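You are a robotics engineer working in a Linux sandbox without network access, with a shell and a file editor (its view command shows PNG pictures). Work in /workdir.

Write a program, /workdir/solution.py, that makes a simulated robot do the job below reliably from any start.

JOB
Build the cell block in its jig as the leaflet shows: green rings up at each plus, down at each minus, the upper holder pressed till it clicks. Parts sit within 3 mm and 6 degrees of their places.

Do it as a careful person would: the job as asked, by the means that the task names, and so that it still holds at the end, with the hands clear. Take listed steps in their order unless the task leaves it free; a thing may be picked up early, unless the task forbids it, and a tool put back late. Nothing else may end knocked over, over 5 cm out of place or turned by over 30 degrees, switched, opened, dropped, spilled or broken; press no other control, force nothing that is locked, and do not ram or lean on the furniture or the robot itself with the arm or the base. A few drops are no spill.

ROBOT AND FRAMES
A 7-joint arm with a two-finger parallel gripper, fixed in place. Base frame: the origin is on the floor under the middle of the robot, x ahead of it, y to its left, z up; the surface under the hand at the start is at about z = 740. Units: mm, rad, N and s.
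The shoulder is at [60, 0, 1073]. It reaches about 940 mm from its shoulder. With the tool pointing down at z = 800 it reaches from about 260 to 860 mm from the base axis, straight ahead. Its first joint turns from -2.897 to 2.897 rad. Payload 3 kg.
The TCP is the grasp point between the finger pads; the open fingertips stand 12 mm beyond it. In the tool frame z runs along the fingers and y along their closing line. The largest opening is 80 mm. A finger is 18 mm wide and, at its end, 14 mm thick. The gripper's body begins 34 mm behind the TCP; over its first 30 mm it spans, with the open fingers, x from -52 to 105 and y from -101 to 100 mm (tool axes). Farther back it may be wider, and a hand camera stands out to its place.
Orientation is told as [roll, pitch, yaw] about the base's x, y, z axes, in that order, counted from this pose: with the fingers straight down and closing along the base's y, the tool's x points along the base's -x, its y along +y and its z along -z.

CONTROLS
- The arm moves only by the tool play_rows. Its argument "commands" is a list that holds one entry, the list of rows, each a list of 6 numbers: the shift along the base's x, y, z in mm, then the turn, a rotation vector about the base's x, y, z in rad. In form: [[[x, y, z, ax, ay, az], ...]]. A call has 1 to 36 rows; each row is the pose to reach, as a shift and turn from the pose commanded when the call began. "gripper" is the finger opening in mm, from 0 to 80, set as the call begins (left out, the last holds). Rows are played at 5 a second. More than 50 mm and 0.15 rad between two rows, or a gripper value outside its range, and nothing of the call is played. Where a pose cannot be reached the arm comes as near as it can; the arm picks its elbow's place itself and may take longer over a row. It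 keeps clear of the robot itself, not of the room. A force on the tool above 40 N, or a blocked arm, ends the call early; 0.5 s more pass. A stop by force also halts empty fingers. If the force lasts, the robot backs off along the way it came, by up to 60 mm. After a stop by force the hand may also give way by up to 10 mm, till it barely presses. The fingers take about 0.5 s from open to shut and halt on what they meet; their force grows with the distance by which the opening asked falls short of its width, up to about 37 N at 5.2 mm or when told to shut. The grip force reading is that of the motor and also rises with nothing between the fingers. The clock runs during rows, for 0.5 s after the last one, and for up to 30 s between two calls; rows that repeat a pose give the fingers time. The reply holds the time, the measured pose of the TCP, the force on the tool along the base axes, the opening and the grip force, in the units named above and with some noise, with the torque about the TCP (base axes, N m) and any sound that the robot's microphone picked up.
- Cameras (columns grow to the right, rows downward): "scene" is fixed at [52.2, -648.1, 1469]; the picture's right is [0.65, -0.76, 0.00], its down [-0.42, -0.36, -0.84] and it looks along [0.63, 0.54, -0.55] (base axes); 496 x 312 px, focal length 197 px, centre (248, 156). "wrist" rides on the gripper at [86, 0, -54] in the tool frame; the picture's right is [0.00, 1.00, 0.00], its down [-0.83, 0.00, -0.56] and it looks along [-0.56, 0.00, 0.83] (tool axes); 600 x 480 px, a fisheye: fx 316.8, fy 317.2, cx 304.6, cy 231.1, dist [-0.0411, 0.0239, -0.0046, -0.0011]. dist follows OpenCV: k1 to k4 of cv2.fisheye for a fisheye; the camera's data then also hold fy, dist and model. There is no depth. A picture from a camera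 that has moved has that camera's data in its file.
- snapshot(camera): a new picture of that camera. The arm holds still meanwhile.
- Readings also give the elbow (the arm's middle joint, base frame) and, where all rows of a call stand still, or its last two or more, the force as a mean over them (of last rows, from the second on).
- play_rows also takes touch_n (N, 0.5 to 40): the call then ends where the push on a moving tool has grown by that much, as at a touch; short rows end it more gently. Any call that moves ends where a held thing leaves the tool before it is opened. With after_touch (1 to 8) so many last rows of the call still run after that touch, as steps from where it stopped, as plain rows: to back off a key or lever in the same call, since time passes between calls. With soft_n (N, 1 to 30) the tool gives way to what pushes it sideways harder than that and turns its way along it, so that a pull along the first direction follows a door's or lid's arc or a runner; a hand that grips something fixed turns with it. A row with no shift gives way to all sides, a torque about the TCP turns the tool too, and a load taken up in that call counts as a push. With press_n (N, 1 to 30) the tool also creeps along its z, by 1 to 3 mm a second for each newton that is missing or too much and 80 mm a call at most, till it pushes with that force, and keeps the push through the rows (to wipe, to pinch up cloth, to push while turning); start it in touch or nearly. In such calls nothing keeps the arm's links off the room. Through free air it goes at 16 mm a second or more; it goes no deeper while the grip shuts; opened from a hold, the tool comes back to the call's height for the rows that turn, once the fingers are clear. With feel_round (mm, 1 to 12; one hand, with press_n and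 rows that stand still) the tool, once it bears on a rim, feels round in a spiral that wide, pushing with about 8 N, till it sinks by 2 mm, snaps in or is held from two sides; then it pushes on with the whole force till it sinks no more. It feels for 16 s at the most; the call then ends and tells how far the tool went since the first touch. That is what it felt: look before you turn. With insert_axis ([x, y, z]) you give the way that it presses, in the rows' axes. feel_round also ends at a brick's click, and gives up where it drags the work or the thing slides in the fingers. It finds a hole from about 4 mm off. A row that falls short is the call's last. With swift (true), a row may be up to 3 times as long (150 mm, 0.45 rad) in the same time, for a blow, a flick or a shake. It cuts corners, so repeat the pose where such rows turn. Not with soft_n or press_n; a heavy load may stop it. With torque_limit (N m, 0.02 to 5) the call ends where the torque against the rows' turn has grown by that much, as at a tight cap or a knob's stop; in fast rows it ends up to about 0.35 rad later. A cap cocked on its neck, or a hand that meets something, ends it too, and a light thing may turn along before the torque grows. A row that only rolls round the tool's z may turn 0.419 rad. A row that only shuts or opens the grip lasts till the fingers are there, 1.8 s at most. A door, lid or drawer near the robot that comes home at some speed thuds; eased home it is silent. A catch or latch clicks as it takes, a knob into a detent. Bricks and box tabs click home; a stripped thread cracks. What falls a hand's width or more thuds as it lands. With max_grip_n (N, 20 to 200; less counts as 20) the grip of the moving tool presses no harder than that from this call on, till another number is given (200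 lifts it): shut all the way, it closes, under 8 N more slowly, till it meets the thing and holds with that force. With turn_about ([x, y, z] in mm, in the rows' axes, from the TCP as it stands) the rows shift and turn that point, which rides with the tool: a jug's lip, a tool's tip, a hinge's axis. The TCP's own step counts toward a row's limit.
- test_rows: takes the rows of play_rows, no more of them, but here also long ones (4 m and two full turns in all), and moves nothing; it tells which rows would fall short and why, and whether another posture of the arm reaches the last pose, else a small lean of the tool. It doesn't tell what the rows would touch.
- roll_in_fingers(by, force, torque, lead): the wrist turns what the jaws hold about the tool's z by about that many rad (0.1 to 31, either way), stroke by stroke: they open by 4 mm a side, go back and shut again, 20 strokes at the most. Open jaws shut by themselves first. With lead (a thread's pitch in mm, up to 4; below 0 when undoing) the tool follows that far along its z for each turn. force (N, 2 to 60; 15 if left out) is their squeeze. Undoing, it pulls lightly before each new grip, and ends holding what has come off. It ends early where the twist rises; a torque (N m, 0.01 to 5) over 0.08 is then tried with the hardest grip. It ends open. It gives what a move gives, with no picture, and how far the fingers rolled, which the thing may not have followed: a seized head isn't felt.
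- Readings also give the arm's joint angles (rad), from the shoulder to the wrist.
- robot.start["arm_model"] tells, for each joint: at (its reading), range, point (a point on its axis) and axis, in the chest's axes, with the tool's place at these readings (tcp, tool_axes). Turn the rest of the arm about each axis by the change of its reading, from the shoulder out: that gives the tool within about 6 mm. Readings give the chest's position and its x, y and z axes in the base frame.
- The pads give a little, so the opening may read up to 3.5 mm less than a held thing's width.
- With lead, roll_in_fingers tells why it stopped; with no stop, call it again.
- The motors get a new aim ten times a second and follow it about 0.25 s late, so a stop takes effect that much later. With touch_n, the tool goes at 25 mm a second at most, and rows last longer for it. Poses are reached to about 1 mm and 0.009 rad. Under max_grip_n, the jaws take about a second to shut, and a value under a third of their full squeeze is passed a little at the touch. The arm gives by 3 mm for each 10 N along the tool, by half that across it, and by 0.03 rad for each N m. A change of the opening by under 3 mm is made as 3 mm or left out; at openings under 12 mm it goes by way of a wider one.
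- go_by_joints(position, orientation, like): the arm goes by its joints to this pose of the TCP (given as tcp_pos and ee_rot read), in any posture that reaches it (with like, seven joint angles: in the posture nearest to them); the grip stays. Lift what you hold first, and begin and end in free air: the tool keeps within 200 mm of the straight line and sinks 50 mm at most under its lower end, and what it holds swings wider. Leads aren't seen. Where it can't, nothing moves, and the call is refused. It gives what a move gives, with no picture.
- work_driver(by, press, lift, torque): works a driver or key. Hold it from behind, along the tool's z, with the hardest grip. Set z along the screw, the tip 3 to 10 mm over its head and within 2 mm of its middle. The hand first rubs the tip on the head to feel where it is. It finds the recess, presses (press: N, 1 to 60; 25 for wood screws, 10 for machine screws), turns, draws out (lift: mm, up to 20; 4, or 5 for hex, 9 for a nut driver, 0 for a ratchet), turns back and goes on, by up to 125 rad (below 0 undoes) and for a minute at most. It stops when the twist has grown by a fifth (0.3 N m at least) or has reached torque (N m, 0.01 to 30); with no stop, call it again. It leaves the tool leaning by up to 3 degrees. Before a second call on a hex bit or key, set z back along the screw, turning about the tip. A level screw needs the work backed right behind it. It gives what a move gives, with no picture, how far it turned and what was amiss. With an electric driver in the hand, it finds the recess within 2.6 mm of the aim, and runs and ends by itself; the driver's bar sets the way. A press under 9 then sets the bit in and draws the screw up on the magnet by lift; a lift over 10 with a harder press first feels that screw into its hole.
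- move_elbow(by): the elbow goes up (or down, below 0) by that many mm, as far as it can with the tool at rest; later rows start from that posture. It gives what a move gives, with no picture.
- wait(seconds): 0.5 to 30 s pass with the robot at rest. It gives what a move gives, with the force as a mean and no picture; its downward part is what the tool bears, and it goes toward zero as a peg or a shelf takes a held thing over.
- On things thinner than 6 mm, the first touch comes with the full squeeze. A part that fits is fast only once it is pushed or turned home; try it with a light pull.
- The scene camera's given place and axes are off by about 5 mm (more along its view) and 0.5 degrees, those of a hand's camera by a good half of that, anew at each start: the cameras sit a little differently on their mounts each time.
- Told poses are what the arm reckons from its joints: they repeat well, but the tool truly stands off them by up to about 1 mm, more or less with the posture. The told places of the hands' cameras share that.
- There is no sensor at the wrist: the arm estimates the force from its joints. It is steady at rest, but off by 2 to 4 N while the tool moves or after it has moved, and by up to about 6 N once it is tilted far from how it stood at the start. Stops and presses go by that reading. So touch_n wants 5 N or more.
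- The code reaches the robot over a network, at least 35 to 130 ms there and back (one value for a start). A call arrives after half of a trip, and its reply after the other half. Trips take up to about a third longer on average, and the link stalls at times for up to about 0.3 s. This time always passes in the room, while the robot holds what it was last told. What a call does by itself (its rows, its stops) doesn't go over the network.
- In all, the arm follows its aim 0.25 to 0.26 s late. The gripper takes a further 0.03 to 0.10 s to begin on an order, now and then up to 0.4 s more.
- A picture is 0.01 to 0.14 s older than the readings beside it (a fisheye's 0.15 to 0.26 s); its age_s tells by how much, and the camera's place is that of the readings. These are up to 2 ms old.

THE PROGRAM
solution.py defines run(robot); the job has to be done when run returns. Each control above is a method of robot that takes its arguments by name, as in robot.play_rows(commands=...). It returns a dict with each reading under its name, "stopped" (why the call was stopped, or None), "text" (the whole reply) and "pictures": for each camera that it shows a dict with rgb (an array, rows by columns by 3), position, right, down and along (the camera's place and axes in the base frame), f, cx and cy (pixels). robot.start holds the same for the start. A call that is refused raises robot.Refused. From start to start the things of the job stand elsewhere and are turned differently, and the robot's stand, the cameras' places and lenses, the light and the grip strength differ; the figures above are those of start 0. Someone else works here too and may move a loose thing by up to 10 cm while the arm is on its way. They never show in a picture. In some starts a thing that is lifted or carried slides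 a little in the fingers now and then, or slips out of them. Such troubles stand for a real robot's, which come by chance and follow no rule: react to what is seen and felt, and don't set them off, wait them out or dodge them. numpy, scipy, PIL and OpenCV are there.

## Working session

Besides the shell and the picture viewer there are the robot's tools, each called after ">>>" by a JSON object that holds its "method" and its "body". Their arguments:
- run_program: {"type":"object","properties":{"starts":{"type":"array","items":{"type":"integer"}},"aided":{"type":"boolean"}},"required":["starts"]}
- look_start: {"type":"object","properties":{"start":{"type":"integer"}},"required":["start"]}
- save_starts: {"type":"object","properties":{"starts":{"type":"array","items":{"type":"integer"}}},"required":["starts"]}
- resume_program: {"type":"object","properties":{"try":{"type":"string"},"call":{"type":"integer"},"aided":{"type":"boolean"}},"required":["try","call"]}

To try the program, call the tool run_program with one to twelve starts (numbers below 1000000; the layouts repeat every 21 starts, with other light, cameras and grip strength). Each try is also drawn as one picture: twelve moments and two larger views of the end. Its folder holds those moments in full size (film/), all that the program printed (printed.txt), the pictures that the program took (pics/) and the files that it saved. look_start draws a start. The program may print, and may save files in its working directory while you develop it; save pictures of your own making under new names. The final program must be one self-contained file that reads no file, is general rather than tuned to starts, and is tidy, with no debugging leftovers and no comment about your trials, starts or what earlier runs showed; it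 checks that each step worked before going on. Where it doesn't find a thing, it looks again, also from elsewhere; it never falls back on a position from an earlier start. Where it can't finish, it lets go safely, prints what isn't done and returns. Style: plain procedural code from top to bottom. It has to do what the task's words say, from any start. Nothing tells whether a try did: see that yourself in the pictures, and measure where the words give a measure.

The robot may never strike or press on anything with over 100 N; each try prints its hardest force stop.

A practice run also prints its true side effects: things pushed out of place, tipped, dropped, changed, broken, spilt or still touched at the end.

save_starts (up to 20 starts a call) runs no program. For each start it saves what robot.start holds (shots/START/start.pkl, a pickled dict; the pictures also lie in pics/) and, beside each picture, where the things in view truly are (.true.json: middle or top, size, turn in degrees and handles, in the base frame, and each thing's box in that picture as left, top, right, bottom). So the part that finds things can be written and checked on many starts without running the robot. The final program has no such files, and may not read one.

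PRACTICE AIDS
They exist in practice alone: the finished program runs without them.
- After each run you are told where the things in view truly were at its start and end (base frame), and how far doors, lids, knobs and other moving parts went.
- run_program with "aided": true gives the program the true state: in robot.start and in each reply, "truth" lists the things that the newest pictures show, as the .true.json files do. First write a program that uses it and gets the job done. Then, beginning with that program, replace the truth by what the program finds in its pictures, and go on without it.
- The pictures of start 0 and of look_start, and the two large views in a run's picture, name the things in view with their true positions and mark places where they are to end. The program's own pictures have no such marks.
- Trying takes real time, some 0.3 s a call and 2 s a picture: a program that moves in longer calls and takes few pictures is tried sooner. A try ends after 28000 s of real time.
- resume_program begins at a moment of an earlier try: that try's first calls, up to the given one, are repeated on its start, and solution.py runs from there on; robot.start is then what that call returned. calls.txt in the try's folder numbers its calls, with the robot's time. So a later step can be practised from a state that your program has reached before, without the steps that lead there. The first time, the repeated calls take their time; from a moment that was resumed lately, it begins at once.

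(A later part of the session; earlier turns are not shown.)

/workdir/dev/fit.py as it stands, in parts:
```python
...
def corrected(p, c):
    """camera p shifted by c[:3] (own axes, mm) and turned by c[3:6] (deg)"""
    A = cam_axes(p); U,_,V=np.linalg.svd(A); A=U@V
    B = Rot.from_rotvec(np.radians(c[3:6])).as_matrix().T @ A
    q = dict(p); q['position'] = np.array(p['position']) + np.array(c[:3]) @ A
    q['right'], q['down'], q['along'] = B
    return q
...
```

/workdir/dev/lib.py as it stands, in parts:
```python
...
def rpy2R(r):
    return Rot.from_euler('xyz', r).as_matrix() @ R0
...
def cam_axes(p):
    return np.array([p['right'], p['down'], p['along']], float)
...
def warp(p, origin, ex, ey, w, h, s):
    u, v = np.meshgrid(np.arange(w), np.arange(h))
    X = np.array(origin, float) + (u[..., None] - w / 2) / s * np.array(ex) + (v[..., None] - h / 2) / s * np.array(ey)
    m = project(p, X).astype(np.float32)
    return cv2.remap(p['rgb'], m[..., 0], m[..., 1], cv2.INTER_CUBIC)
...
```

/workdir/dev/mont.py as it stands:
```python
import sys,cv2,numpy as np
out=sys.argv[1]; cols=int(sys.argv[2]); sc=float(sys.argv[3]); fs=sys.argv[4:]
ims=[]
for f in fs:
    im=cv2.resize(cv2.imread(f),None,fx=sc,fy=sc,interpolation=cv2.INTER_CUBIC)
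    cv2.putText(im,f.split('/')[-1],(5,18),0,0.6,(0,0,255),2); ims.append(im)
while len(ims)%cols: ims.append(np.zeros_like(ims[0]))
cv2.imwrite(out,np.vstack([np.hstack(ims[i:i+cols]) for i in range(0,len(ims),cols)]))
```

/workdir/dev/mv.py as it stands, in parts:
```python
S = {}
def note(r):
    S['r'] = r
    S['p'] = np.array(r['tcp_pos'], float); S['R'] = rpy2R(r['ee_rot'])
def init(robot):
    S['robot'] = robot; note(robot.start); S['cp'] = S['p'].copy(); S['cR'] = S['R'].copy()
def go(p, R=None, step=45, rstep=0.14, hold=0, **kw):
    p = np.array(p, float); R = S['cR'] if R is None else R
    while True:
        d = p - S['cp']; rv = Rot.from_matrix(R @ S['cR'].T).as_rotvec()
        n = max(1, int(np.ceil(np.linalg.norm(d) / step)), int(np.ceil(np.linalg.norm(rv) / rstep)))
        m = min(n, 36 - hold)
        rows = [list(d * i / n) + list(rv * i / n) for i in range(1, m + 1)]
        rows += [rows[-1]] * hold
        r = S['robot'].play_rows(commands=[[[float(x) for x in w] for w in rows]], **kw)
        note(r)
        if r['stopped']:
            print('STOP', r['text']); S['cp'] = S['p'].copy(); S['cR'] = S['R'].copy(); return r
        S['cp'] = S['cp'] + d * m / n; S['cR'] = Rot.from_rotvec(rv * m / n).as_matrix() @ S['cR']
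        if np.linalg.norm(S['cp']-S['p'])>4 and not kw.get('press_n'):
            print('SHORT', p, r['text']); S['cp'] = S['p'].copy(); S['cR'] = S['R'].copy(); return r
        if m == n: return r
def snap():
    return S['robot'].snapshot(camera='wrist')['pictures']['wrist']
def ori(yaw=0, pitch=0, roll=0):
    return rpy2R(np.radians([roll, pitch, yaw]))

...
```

View /workdir/dev/a.png

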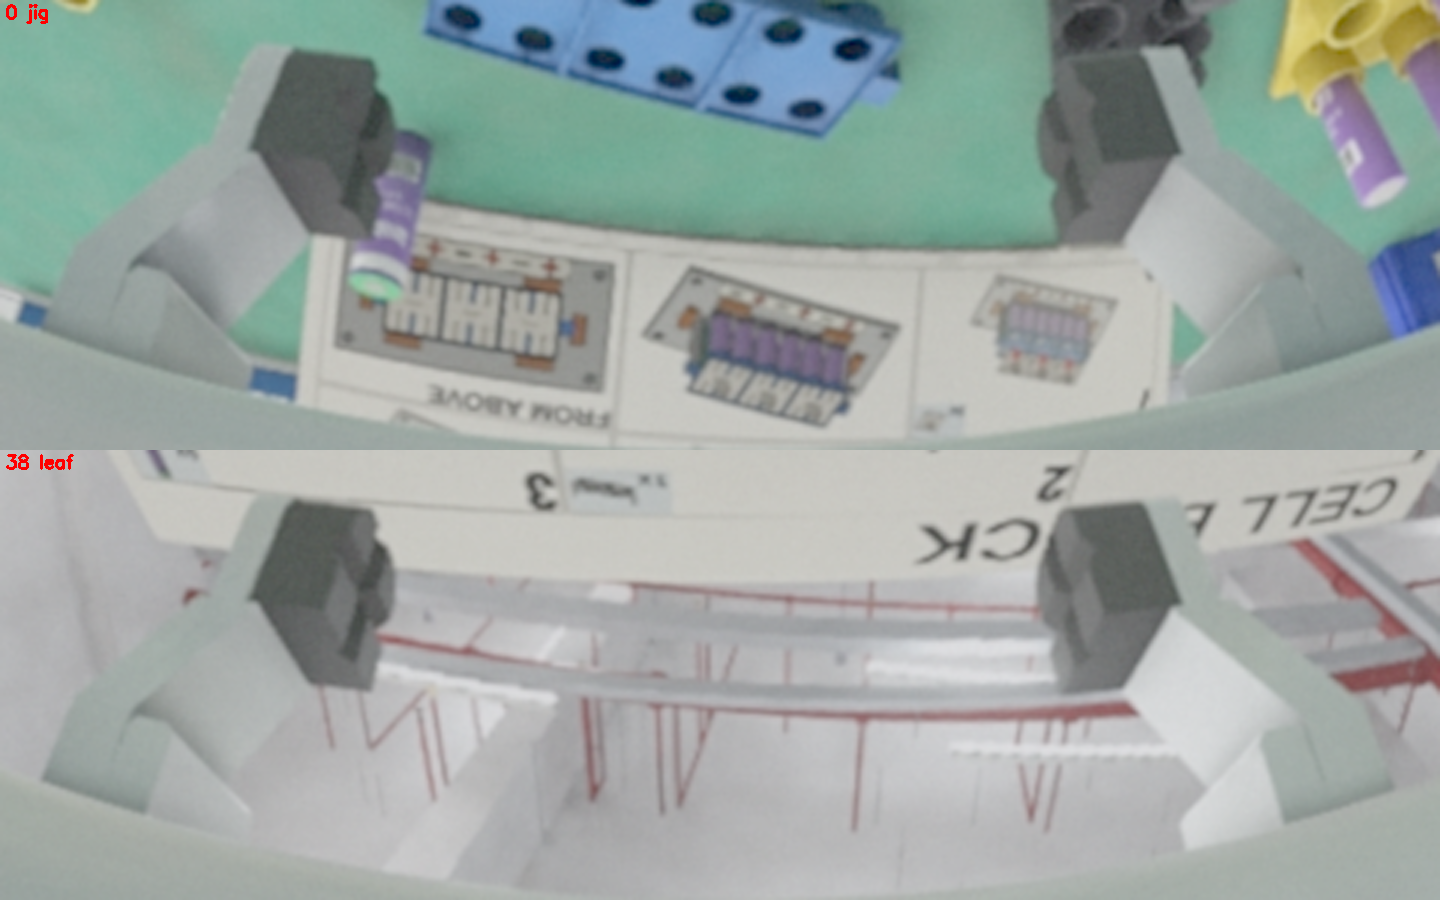

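```bash
cd /workdir; python3 -c "
import pickle
T=pickle.load(open('dev/truth.pkl','rb'))
for s in (13,8,16):
    print(s,[(t['centre'],t['tilt']) for t in sorted(T[s],key=lambda t:t['centre'][1]) if 'cell' in t['name']])
print({(t['tilt'],t['centre'][2]) for s in T for t in T[s] if 'cell' in t['name']})
print([(s,t['centre']) for s in T for t in T[s] if 'cell' in t['name'] and t['tilt']==180 and t['centre'][2]==775])
"; cat > dev/m_rest.py <<'EOF'
import sys; sys.path.insert(0,'dev')
from fit import *
L=pickle.load(open('dev/v5.pkl','rb'))
J=pickle.load(open('dev/jig.pkl','rb')); cal=[J[f'c{i}'] for i in range(6)]
C=[corrected(p,cal) for t,p in L]
y=np.radians(-15); d=np.array([np.cos(y),np.sin(y),0])
a=[warp(C[i],[704,609,778],d,[0,0,-1],900,450,5)[...,::-1] for i in (26,27)]
y=np.radians(130); d=np.array([np.cos(y),np.sin(y),0]); n=np.array([-d[1],d[0],0])
b=[warp(C[i],[548,-166,740.3],d,-n,450,450,7)[...,::-1] for i in (31,34)]
b+=[warp(C[i],[548,-166,750],d,[0,0,-1],450,450,10)[...,::-1] for i in (32,33)]
cv2.imwrite('dev/a.png',np.vstack([np.hstack(a),np.hstack(b)]))
EOF
python3 dev/m_rest.py
```

```text
13 [([671.0, -249.0, 781.0], 180), ([717.0, -247.0, 781.0], 180), ([669.0, -203.0, 781.0], 0), ([833.0, -191.0, 775.0], 0), ([667.0, -157.0, 781.0], 180), ([763.0, -141.0, 775.0], 0), ([637.0, 318.0, 775.0], 0), ([738.0, 332.0, 781.0], 180), ([694.0, 380.0, 781.0], 180), ([811.0, 392.0, 775.0], 0), ([742.0, 424.0, 781.0], 180), ([655.0, 474.0, 750.0], 90)]
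8 [([689.0, -278.0, 781.0], 180), ([735.0, -271.0, 781.0], 180), ([682.0, -233.0, 781.0], 0), ([727.0, -226.0, 781.0], 0), ([675.0, -188.0, 781.0], 180), ([799.0, -119.0, 775.0], 0), ([584.0, 282.0, 775.0], 0), ([665.0, 351.0, 781.0], 180), ([613.0, 390.0, 781.0], 180), ([659.0, 396.0, 781.0], 0), ([607.0, 436.0, 781.0], 0), ([653.0, 442.0, 781.0], 180)]
16 [([665.0, -266.0, 781.0], 180), ([711.0, -264.0, 781.0], 180), ([540.0, -213.0, 775.0], 0), ([662.0, -174.0, 781.0], 180), ([846.0, -150.0, 775.0], 0), ([779.0, -136.0, 775.0], 0), ([623.0, 267.0, 775.0], 0), ([739.0, 339.0, 781.0], 180), ([553.0, 378.0, 775.0], 0), ([688.0, 379.0, 781.0], 180), ([727.0, 430.0, 781.0], 180), ([807.0, 439.0, 775.0], 0)]
{(180, 781.0), (90, 750.0), (0, 775.0), (0, 781.0)}
[]
```

View /workdir/dev/a.png

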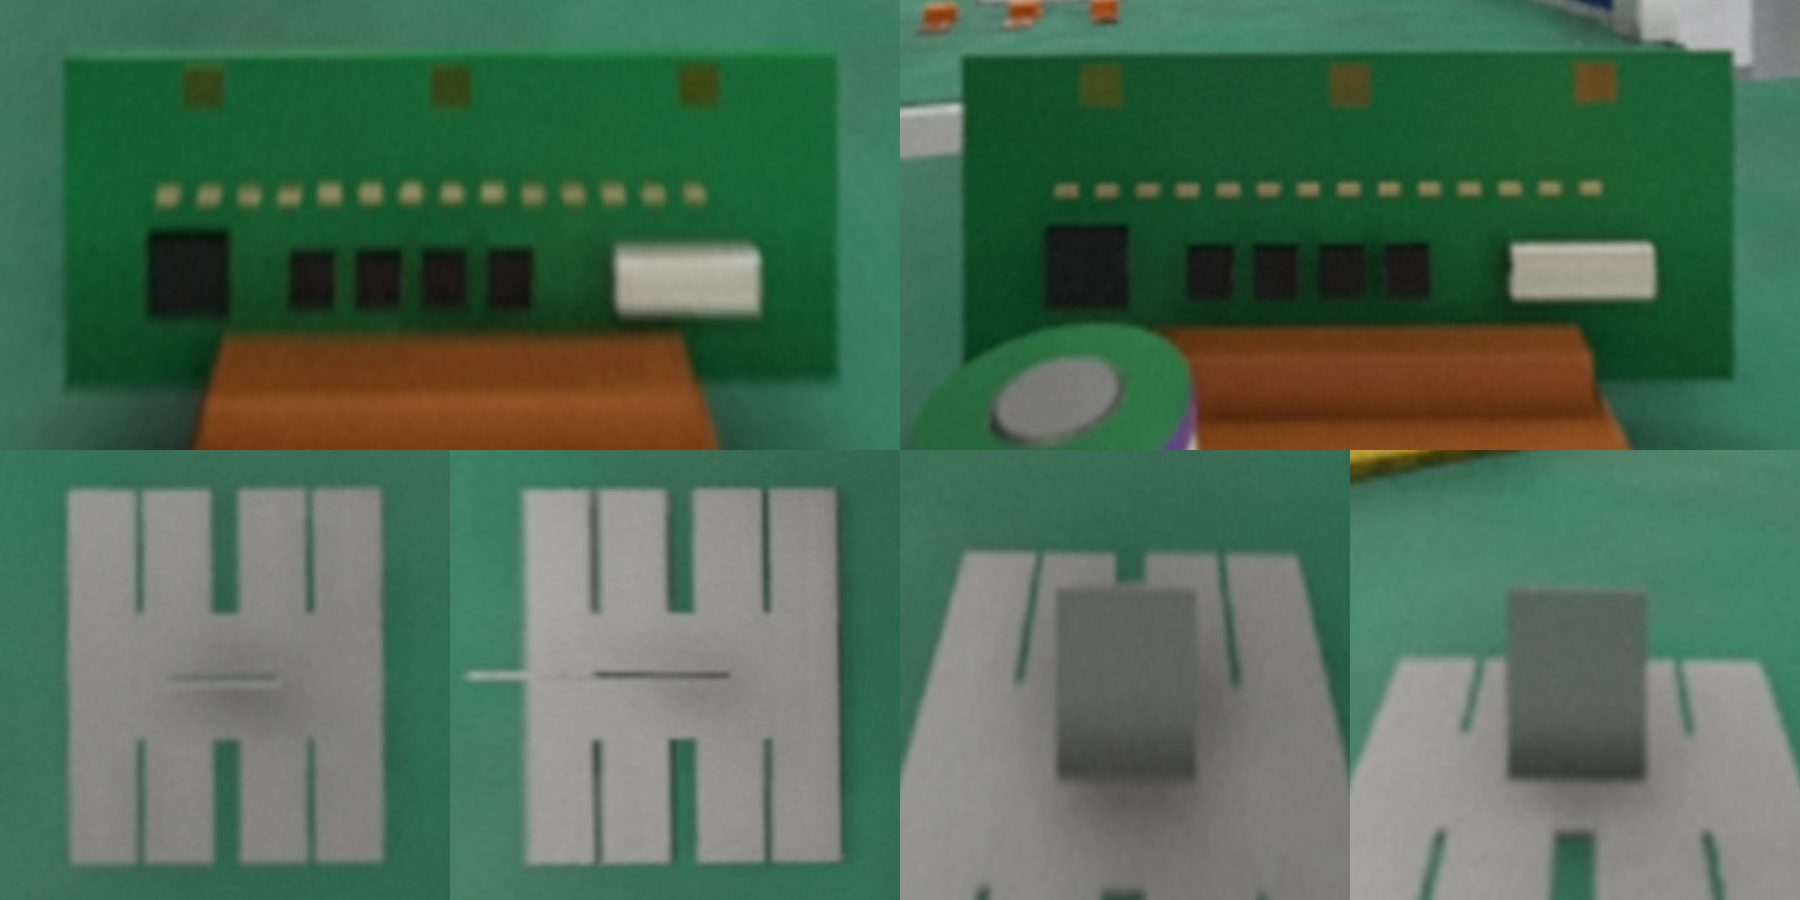

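```bash
cd /workdir; cat > dev/ex1.py <<'EOF'
def err():
    return np.round(S['p']-S['cp'],2), np.round(Rot.from_matrix(S['R']@S['cR'].T).as_rotvec()*1000,1)
def run(robot):
    init(robot)
    for tgt,R in (([600,150,860],ori(0,0)),([600,120,860],ori(90,0)),([800,-100,860],ori(-10,-25))):
        go(tgt,R,gripper=0); print('first',err()); 
        r=robot.wait(seconds=1); note(r); print('wait',err())
        tp=np.array(tgt,float)
        for k in range(4):
            go(S['cp']+tp-S['p'], R@S['R'].T@S['cR']); print(' corr',np.round(S['p']-tp,2),np.round(Rot.from_matrix(S['R']@R.T).as_rotvec()*1000,1),S['r']['contact_force'])
        for k in range(3):
            go(S['cp']+[0,0,-5],step=2.5); print(' down',np.round(S['p']-tp,2),np.round(Rot.from_matrix(S['R']@R.T).as_rotvec()*1000,1),S['r']['contact_force'])
    go([500,0,900],ori(0,0))
    for x,yaw,pitch,roll in ((430,0,0,0),(470,0,-20,0),(480,0,-35,0),(490,0,-50,0),(400,0,30,0),(400,0,50,0),(400,0,65,0),(430,0,0,20),(430,0,0,35)):
        go([x,0,860],ori(yaw,pitch,roll))
        r=go([x,0,735],step=5,touch_n=5); print('touch',pitch,roll,r['tcp_pos'],r['ee_rot'],r['contact_force'],r['opening'])
        go(S['cp']+[0,0,60])
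    go([500,400,900],ori(0,0))
    # push the board along its length and across
    go([600,560,880],ori(45,-30)); go([640,600,850],ori(45,-30)); snap()
    r=go([640,600,795]); 
    r=go([646,632,795],step=3,touch_n=8); print(r['text']); snap()
    go([640,600,795]); go([640,600,850]); snap()
EOF
sed -i "s/print('STOP', r\['text'\])/print('STOP', r['stopped'])/" dev/mv.py
cat dev/lib.py dev/mv.py dev/ex1.py > solution.py
```

```text
(no output)
```

>>> {"method": "run_program", "body": {"starts": [0], "aided": true}}

```text
start 0: the program ran to its end; ended at 101 s after 65 calls; force stops 2, the hardest at 40 N; side effects: none; picture: runs/006_start0/film.png
truly, at the start (base frame, mm): black lower holder middle [749.0, 282.0, 776.0], turned 16.0 degrees; green sensing board middle [703.0, 608.0, 781.0], turned -15.0 degrees; banded cell middle [726.0, -148.0, 781.0], turned 20.0 degrees; banded cell middle [644.0, -8.0, 775.0], turned 143.0 degrees; banded cell middle [726.0, -194.0, 781.0], turned 114.0 degrees; banded cell middle [680.0, -194.0, 781.0], turned 67.0 degrees; banded cell middle [833.0, 10.0, 775.0], turned -86.0 degrees; banded cell middle [572.0, 315.0, 775.0], turned -113.0 degrees; banded cell middle [680.0, -102.0, 781.0], turned -121.0 degrees; banded cell middle [789.0, 387.0, 781.0], turned -152.0 degrees; banded cell middle [776.0, 431.0, 781.0], turned 114.0 degrees; banded cell middle [654.0, 520.0, 775.0], turned -4.0 degrees; banded cell middle [732.0, 418.0, 781.0], turned 67.0 degrees; banded cell middle [763.0, 475.0, 781.0], turned 20.0 degrees; tabbed nickel plate middle [602.0, -401.0, 750.0], turned -99.0 degrees; tabbed nickel plate middle [547.0, -166.0, 750.0], turned 130.0 degrees
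truly, at the end (base frame, mm): black lower holder middle [749.0, 282.0, 776.0], turned 16.0 degrees; green sensing board middle [706.0, 620.0, 781.0], turned -27.0 degrees; banded cell middle [726.0, -148.0, 781.0], turned 20.0 degrees; banded cell middle [644.0, -8.0, 775.0], turned 143.0 degrees; banded cell middle [726.0, -194.0, 781.0], turned 114.0 degrees; banded cell middle [680.0, -194.0, 781.0], turned 67.0 degrees; banded cell middle [833.0, 10.0, 775.0], turned -86.0 degrees; banded cell middle [572.0, 315.0, 775.0], turned -113.0 degrees; banded cell middle [680.0, -102.0, 781.0], turned -121.0 degrees; banded cell middle [776.0, 431.0, 781.0], turned 114.0 degrees; banded cell middle [654.0, 520.0, 775.0], turned -4.0 degrees; banded cell middle [763.0, 475.0, 781.0], turned 20.0 degrees; tabbed nickel plate middle [602.0, -401.0, 750.0], turned -99.0 degrees; tabbed nickel plate middle [547.0, -166.0, 750.0], turned 130.0 degrees; tabbed nickel plate middle [664.0, -277.0, 750.0], turned 84.0 degrees; blue upper holder middle [746.0, 118.0, 748.0], turned 68.0 degrees
.122 rad)
joints allow a turn about the tool's z of: [2.094, -3.665]
chest position: [-0.1, -0.1, 1073.0]
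chest axes: [[1.0, 0.0, 0.0], [0.0, 1.0, 0.0], [0.0, 0.0, 1.0]]
stops so far: 1, the hardest at 40 N
SHORT [490.   0. 735.] t: 50.2
tcp_pos: [484.5, -0.3, 888.6]
ee_rot: [-0.002, -0.646, -0.002]
contact_force: [0.4, -1.9, 0.5]
torque: [0.1, -0.04, 0.06]
opening: 0.0
gripper_force: 0.0
joint angles: [0.023, 0.113, -0.021, 2.951, 0.002, -0.569, 0.002]
elbow: [178.1, 1.2, 1378.2]
out of reach, approached as far as the arm can: row 2 (row 2: joint 6 at its end (1 is at the shoulder); short by 6.0 mm and 0.0 rad)
joints allow a turn about the tool's z of: [2.094, -3.665]
chest position: [-0.1, -0.1, 1073.0]
chest axes: [[1.0, 0.0, 0.0], [0.0, 1.0, 0.0], [0.0, 0.0, 1.0]]
stops so far: 1, the hardest at 40 N
touch -50 0 [484.5, -0.3, 888.6] [-0.002, -0.646, -0.002] [0.4, -1.9, 0.5] 0.0
STOP stopped in row 23: the force on the tool changed by as much as was asked; the commanded pose now lies on the row's line, as far along as the tool got
touch 30 0 [400.5, -0.0, 755.0] [0.005, 0.522, 0.002] [0.5, -2.7, 0.3] 0.0
STOP stopped in row 23: the force on the tool changed by as much as was asked; the commanded pose now lies on the row's line, as far along as the tool got
touch 50 0 [400.0, 0.1, 754.7] [-0.004, 0.876, -0.003] [3.6, -0.5, 3.1] 0.0
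STOP stopped in row 20: the force on the tool changed by as much as was asked; the commanded pose now lies on the row's line, as far along as the tool got
touch 65 0 [399.6, -0.3, 767.7] [-0.004, 1.129, -0.003] [3.7, -1.4, 2.0] 0.0
STOP stopped in row 23: the force on the tool changed by as much as was asked; the commanded pose now lies on the row's line, as far along as the tool got
touch 0 20 [430.2, 0.0, 756.3] [0.347, 0.0, 0.005] [0.5, -0.3, 0.2] 0.0
STOP stopped in row 21: the force on the tool passed its limit at 40 N (the readings are from after the stop); the commanded pose is now the measured one
touch 0 35 [430.6, -0.0, 765.5] [0.611, 0.003, 0.0] [0.0, -2.6, 2.8] 0.0
t: 98.7
tcp_pos: [645.6, 631.9, 794.9]
ee_rot: [0.0, -0.524, 0.785]
contact_force: [0.3, 0.1, 1.7]
torque: [-0.25, -0.19, -0.07]
opening: 0.0
gripper_force: 0.0
joint angles: [0.703, 1.26, 0.197, 0.958, -0.374, 0.426, 0.23]
elbow: [298.2, 223.0, 1093.0]
joints allow a turn about the tool's z of: [2.269, -4.014]
chest position: [-0.1, 0.0, 1073.0]
chest axes: [[1.0, 0.0, 0.0], [0.0, 1.0, -0.0001], [0.0, 0.0001, 1.0]]
stops so far: 2, the hardest at 40 N
```

```bash
cd /workdir; grep -E "^(first|wait| corr| down|touch|STOP|out of)" runs/006_start0/printed.txt | cut -c1-170 | head -42; cd runs/006_start0/pics; ls; python3 ../../../dev/mont.py ../../../dev/a.png 3 1 $(ls *wrist.png | tail -3)
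```

```text
first (array([ 0. ,  0.2, -0.3]), array([ 0., -2.,  2.]))
wait (array([ 0.1,  0.2, -0.3]), array([ 0., -3.,  1.]))
 corr [0.  0.  0.9] [ 0. -3.  1.] [0.2, 0.2, -0.4]
 corr [ 0.1  0.1 -0.2] [-0. 10.  2.] [-0.3, 0.2, -0.6]
 corr [-0.1  0.3  0. ] [-0. -4. -7.] [1.7, -0.8, 0.1]
 corr [-0.1  0.2 -0.1] [ 0. -4.  2.] [1.0, -0.6, -0.4]
 down [-0.5 -0.7 -5.4] [ 0. -2.  2.] [0.5, 0.5, 1.5]
 down [-0.3 -0.8 -9.8] [ 0. -4.  2.] [0.9, -0.4, 0.9]
 down [ -0.4  -0.9 -15.6] [ 0. -4.  2.] [1.2, -0.7, 1.2]
first (array([0.2, 0.1, 0.1]), array([ 0. , -4. ,  7.2]))
wait (array([ 0.3, -0.1,  0. ]), array([ 0. , -3. ,  3.2]))
 corr [-0.5  0.8 -0.3] [ 0.  -3.   3.2] [1.2, -1.5, 0.5]
 corr [ 0.  -0.9  0. ] [ 0.   8.  -5.8] [1.4, -0.8, 0.7]
 corr [-0.3  0.3  0.7] [ 0.  -2.   1.2] [0.5, 0.0, 0.7]
 corr [ 0.5 -0.6  0.1] [ 0.  -2.   1.2] [0.8, 0.3, 1.6]
 down [ 0.7 -0.2 -5.1] [ 0.  -2.   1.2] [0.2, -0.3, 1.0]
 down [  0.7  -0.3 -10.1] [ 0.  -2.   1.2] [2.5, -1.0, 0.8]
 down [  0.7  -0.2 -15.2] [ 0.  -2.   1.2] [1.9, -0.3, 2.2]
first (array([-0.3,  1. ,  0.2]), array([ 5.1,  2.5, -4.4]))
wait (array([-0.7,  0.8,  0.1]), array([ 3.1,  1.8, -2.2]))
 corr [ 0.6 -0.3  0.3] [-4.4 -4.  -2.2] [1.6, -1.3, 1.6]
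 corr [-0.3 -0.4 -0.5] [3.1 1.8 5.8] [1.6, 0.6, 2.2]
 corr [ 0.2 -0.6 -0.1] [ 2.9  0.8 -2.2] [0.5, -0.5, 1.4]
 corr [0.4 1.1 0.2] [-4.4 -4.  -2.2] [-0.2, -1.5, 1.4]
 down [ 0.4  1.1 -4.4] [-2.6 -4.3 -1.3] [0.2, -1.0, 2.0]
 down [-0.3  0.6 -9.2] [-4.4 -4.  -2.2] [-0.9, -0.8, 1.5]
 down [ -0.1   0.4 -14.6] [-4.4 -4.  -2.2] [0.5, 0.3, 1.6]
STOP stopped in row 7: the force on the tool changed by as much as was asked; the commanded pose now lies on the row's line, as far along as the tool got
touch 0 0 [429.6, 0.0, 836.0] [0.002, 0.002, 0.0] [1.1, -1.3, -0.1] 0.0
STOP stopped in row 23: the force on the tool passed its limit at 40 N (the readings are from after the stop); the commanded pose is now the measured one
touch -20 0 [469.9, 0.5, 754.6] [-0.003, -0.351, 0.0] [1.6, 1.9, 4.2] 0.0
out of reach, approached as far as the arm can: row 2 (row 2: joint 6 at its end (1 is at the shoulder); short by 7.0 mm and 0.035 rad)
out of reach, approached as far as the arm can: row 3 (row 3: joint 6 at its end (1 is at the shoulder); short by 7.0 mm and 0.017 rad)
touch -35 0 [479.6, -0.3, 845.3] [-0.002, -0.56, -0.002] [-0.2, -0.2, 1.1] 0.0
out of reach, approached as far as the arm can: row 2 (row 2: joint 6 at its end (1 is at the shoulder); short by 17.0 mm and 0.122 rad)
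out of reach, approached as far as the arm can: row 2 (row 2: joint 6 at its end (1 is at the shoulder); short by 6.0 mm and 0.0 rad)
touch -50 0 [484.5, -0.3, 888.6] [-0.002, -0.646, -0.002] [0.4, -1.9, 0.5] 0.0
STOP stopped in row 23: the force on the tool changed by as much as was asked; the commanded pose now lies on the row's line, as far along as the tool got
touch 30 0 [400.5, -0.0, 755.0] [0.005, 0.522, 0.002] [0.5, -2.7, 0.3] 0.0
STOP stopped in row 23: the force on the tool changed by as much as was asked; the commanded pose now lies on the row's line, as far along as the tool got
touch 50 0 [400.0, 0.1, 754.7] [-0.004, 0.876, -0.003] [3.6, -0.5, 3.1] 0.0
STOP stopped in row 20: the force on the tool changed by as much as was asked; the commanded pose now lies on the row's line, as far along as the tool got
000_scene.json
000_scene.png
000_wrist.json
000_wrist.png
073_wrist.json
073_wrist.png
076_wrist.json
076_wrist.png
080_wrist.json
080_wrist.png
```

View /workdir/dev/a.png

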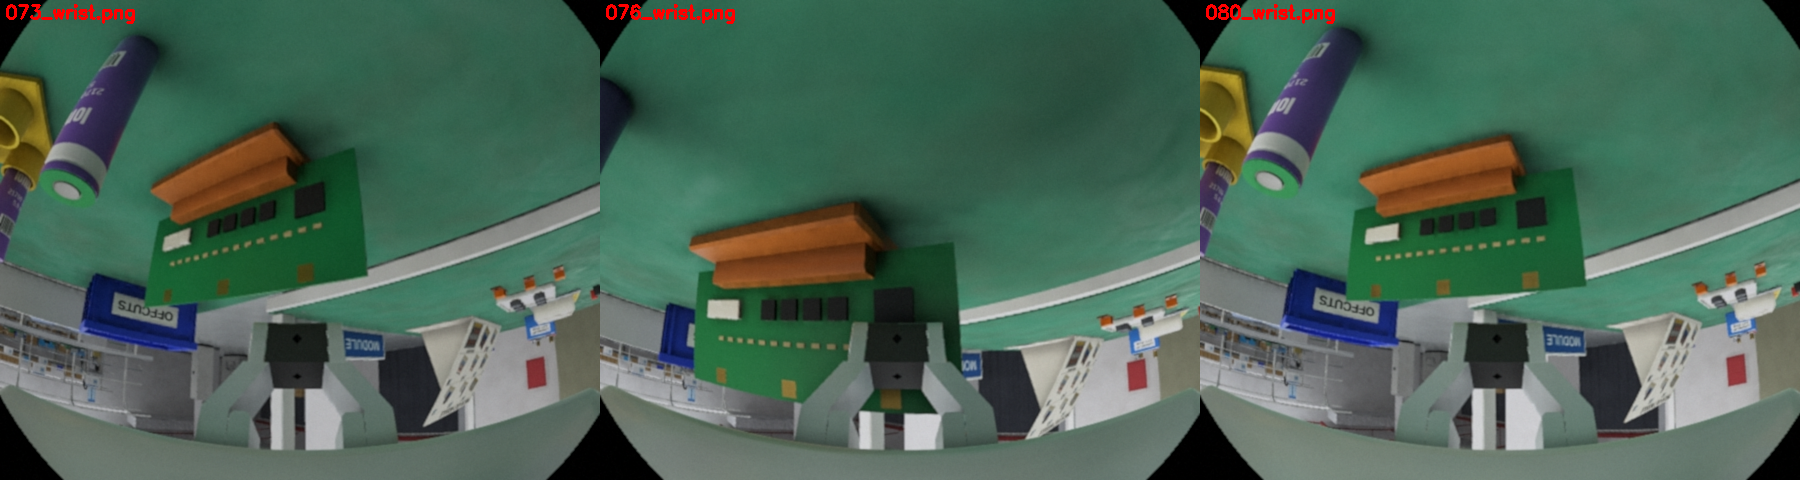

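```bash
cd /workdir; cat > dev/col.py <<'EOF'
import sys; sys.path.insert(0,'dev')
from lib import *
for s in range(20):
    p=pickle.load(open(f'shots/{s}/start.pkl','rb'))['pictures']['wrist']; im=p['rgb'].astype(np.float32)
    g=(im[...,1]>1.25*im[...,0])&(im[...,1]>im[...,2])&(im[...,1]>50)
    b=np.median(im[g],0); hand=np.median(im[460:475,200:400].reshape(-1,3),0)
    n=(im-cv2.GaussianBlur(im,(0,0),2))[cv2.erode(g.astype(np.uint8),np.ones((15,15)))>0].std(0)
    print(s,b,(b/b[1]).round(2),hand,(hand/hand[1]).round(2),n.round(1),p['f'],p['fy'],p['cx'],p['cy'],p['dist'][:2],im.shape)
    if s<3:
        d=pickle.load(open(f'shots/{s}/start.pkl','rb')); R=rpy2R(d['ee_rot']); print('   ',((np.array(p['position'])-d['tcp_pos'])@R).round(2),(cam_axes(p)@R).round(4).tolist())
L=pickle.load(open('dev/v5.pkl','rb'))
for i in (0,2,8,12,20,27,32,38):
    im=L[i][1]['rgb'].astype(np.float32); g=(im[...,1]>1.25*im[...,0])&(im[...,1]>im[...,2])&(im[...,1]>50); print(i,np.median(im[g],0),im.mean())
EOF
python3 dev/col.py
```

```text
0 [ 57. 111.  87.] [0.51 1.   0.78] [ 95. 100. 101.] [0.95 1.   1.01] [1.1 1.1 1.1] 316.8 317.2 304.6 231.1 [-0.0411  0.0239] (480, 600, 3)
    [ 85.7   0.4 -53.3] [[0.0008, 1.0, -0.0002], [-0.8271, 0.0006, -0.562], [-0.562, 0.0006, 0.8271]]
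1 [ 68. 129. 104.] [0.53 1.   0.81] [106. 112. 114.] [0.95 1.   1.02] [2.3 2.2 2.3] 316.8 317.2 304.6 231.1 [-0.0411  0.0239] (480, 600, 3)
    [ 86.15  -1.   -52.99] [[-0.001, 1.0, 0.0014], [-0.8274, -0.0001, -0.5616], [-0.5616, -0.0018, 0.8274]]
2 [ 87. 154. 116.] [0.56 1.   0.75] [130. 134. 128.] [0.97 1.   0.96] [1.2 1.1 1.1] 316.8 317.2 304.6 231.1 [-0.0411  0.0239] (480, 600, 3)
    [ 85.7    0.41 -53.  ] [[0.0004, 1.0, 0.0011], [-0.8273, 0.0009, -0.5619], [-0.5619, -0.0007, 0.8273]]
3 [ 67. 131. 102.] [0.51 1.   0.78] [110. 118. 117.] [0.93 1.   0.99] [1.6 1.5 1.5] 316.8 317.2 304.6 231.1 [-0.0411  0.0239] (480, 600, 3)
4 [ 83. 156. 119.] [0.53 1.   0.76] [110. 118. 113.] [0.93 1.   0.96] [1.3 1.1 1.2] 316.8 317.2 304.6 231.1 [-0.0411  0.0239] (480, 600, 3)
5 [ 58. 112.  87.] [0.52 1.   0.78] [109. 116. 114.] [0.94 1.   0.98] [1.8 1.7 1.7] 316.8 317.2 304.6 231.1 [-0.0411  0.0239] (480, 600, 3)
6 [ 67. 132.  98.] [0.51 1.   0.74] [109. 119. 112.] [0.92 1.   0.94] [1.1 1.1 1.1] 316.8 317.2 304.6 231.1 [-0.0411  0.0239] (480, 600, 3)
7 [ 73. 139. 106.] [0.53 1.   0.76] [133. 139. 134.] [0.96 1.   0.96] [1.  0.8 0.9] 316.8 317.2 304.6 231.1 [-0.0411  0.0239] (480, 600, 3)
8 [ 73. 150. 123.] [0.49 1.   0.82] [109. 120. 128.] [0.91 1.   1.07] [2.4 2.3 2.4] 316.8 317.2 304.6 231.1 [-0.0411  0.0239] (480, 600, 3)
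9 [ 84. 155. 122.] [0.54 1.   0.79] [119. 129. 124.] [0.92 1.   0.96] [1.2 1.1 1.1] 316.8 317.2 304.6 231.1 [-0.0411  0.0239] (480, 600, 3)
10 [ 79. 158. 133.] [0.5  1.   0.84] [103. 119. 126.] [0.87 1.   1.06] [1.1 1.  1.1] 316.8 317.2 304.6 231.1 [-0.0411  0.0239] (480, 600, 3)
11 [ 77. 146. 115.] [0.53 1.   0.79] [108. 117. 114.] [0.92 1.   0.97] [0.9 0.8 0.8] 316.8 317.2 304.6 231.1 [-0.0411  0.0239] (480, 600, 3)
12 [ 71. 133. 101.] [0.53 1.   0.76] [128. 130. 125.] [0.98 1.   0.96] [1.  0.9 0.9] 316.8 317.2 304.6 231.1 [-0.0411  0.0239] (480, 600, 3)
13 [ 74. 140. 108.] [0.53 1.   0.77] [109. 124. 114.] [0.88 1.   0.92] [1.1 1.1 1.1] 316.8 317.2 304.6 231.1 [-0.0411  0.0239] (480, 600, 3)
14 [ 69. 124.  92.] [0.56 1.   0.74] [112. 113. 105.] [0.99 1.   0.93] [1.2 1.2 1.2] 316.8 317.2 304.6 231.1 [-0.0411  0.0239] (480, 600, 3)
15 [ 63. 120.  99.] [0.52 1.   0.82] [144. 148. 153.] [0.97 1.   1.03] [1.6 1.6 1.7] 316.8 317.2 304.6 231.1 [-0.0411  0.0239] (480, 600, 3)
16 [ 75. 144. 112.] [0.52 1.   0.78] [124. 130. 127.] [0.95 1.   0.98] [1.1 1.1 1.1] 316.8 317.2 304.6 231.1 [-0.0411  0.0239] (480, 600, 3)
17 [ 84. 166. 139.] [0.51 1.   0.84] [144. 160. 166.] [0.9  1.   1.04] [1.2 1.1 1.1] 316.8 317.2 304.6 231.1 [-0.0411  0.0239] (480, 600, 3)
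18 [ 86. 161. 127.] [0.53 1.   0.79] [121. 127. 128.] [0.95 1.   1.01] [1.1 1.  1. ] 316.8 317.2 304.6 231.1 [-0.0411  0.0239] (480, 600, 3)
19 [ 78. 148. 112.] [0.53 1.   0.76] [118. 126. 121.] [0.94 1.   0.96] [1.1 1.  1. ] 316.8 317.2 304.6 231.1 [-0.0411  0.0239] (480, 600, 3)
0 [ 57. 112.  88.] 92.19735
2 [ 63. 123.  97.] 105.05384
8 [ 53. 104.  81.] 88.99841
12 [ 54. 108.  84.] 84.41417
20 [ 56. 110.  85.] 86.646645
27 [ 55. 108.  84.] 94.18973
32 [ 53. 107.  83.] 89.26169
38 [ 63. 120.  96.] 113.98543
```

```bash
cd /workdir; cat > dev/ex1.py <<'EOF'
import builtins
def run(robot):
    init(robot); L=[('start',robot.start['pictures']['wrist'])]; TR={}
    def keep(tag):
        r=robot.snapshot(camera='wrist'); q=r['pictures']['wrist']; q['opening']=r['opening']; L.append((tag,q))
        for t in r['truth']: TR[(t['name'],tuple(t['centre']))]=t
    for t in robot.start['truth']: TR[(t['name'],tuple(t['centre']))]=t
    h=[t for t in TR.values() if 'lower' in t['name']][0]['centre']
    a0=np.degrees(np.arctan2(h[1],h[0]-60))-(9 if h[1]>0 else 12)
    for r,z,pitch,azs in ((440,1030,5,(-50,-17,17,45)),(720,1020,5,(36,12,-12,-36))):
        for a in azs:
            a=a+a0
            go([60+r*np.cos(np.radians(a)),r*np.sin(np.radians(a)),z],ori(a,pitch),hold=2); keep('survey')
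    pickle.dump((L,list(TR.values())),open('views.pkl','wb'))
EOF
cat dev/lib.py dev/mv.py dev/ex1.py > solution.py
```

```text
(no output)
```

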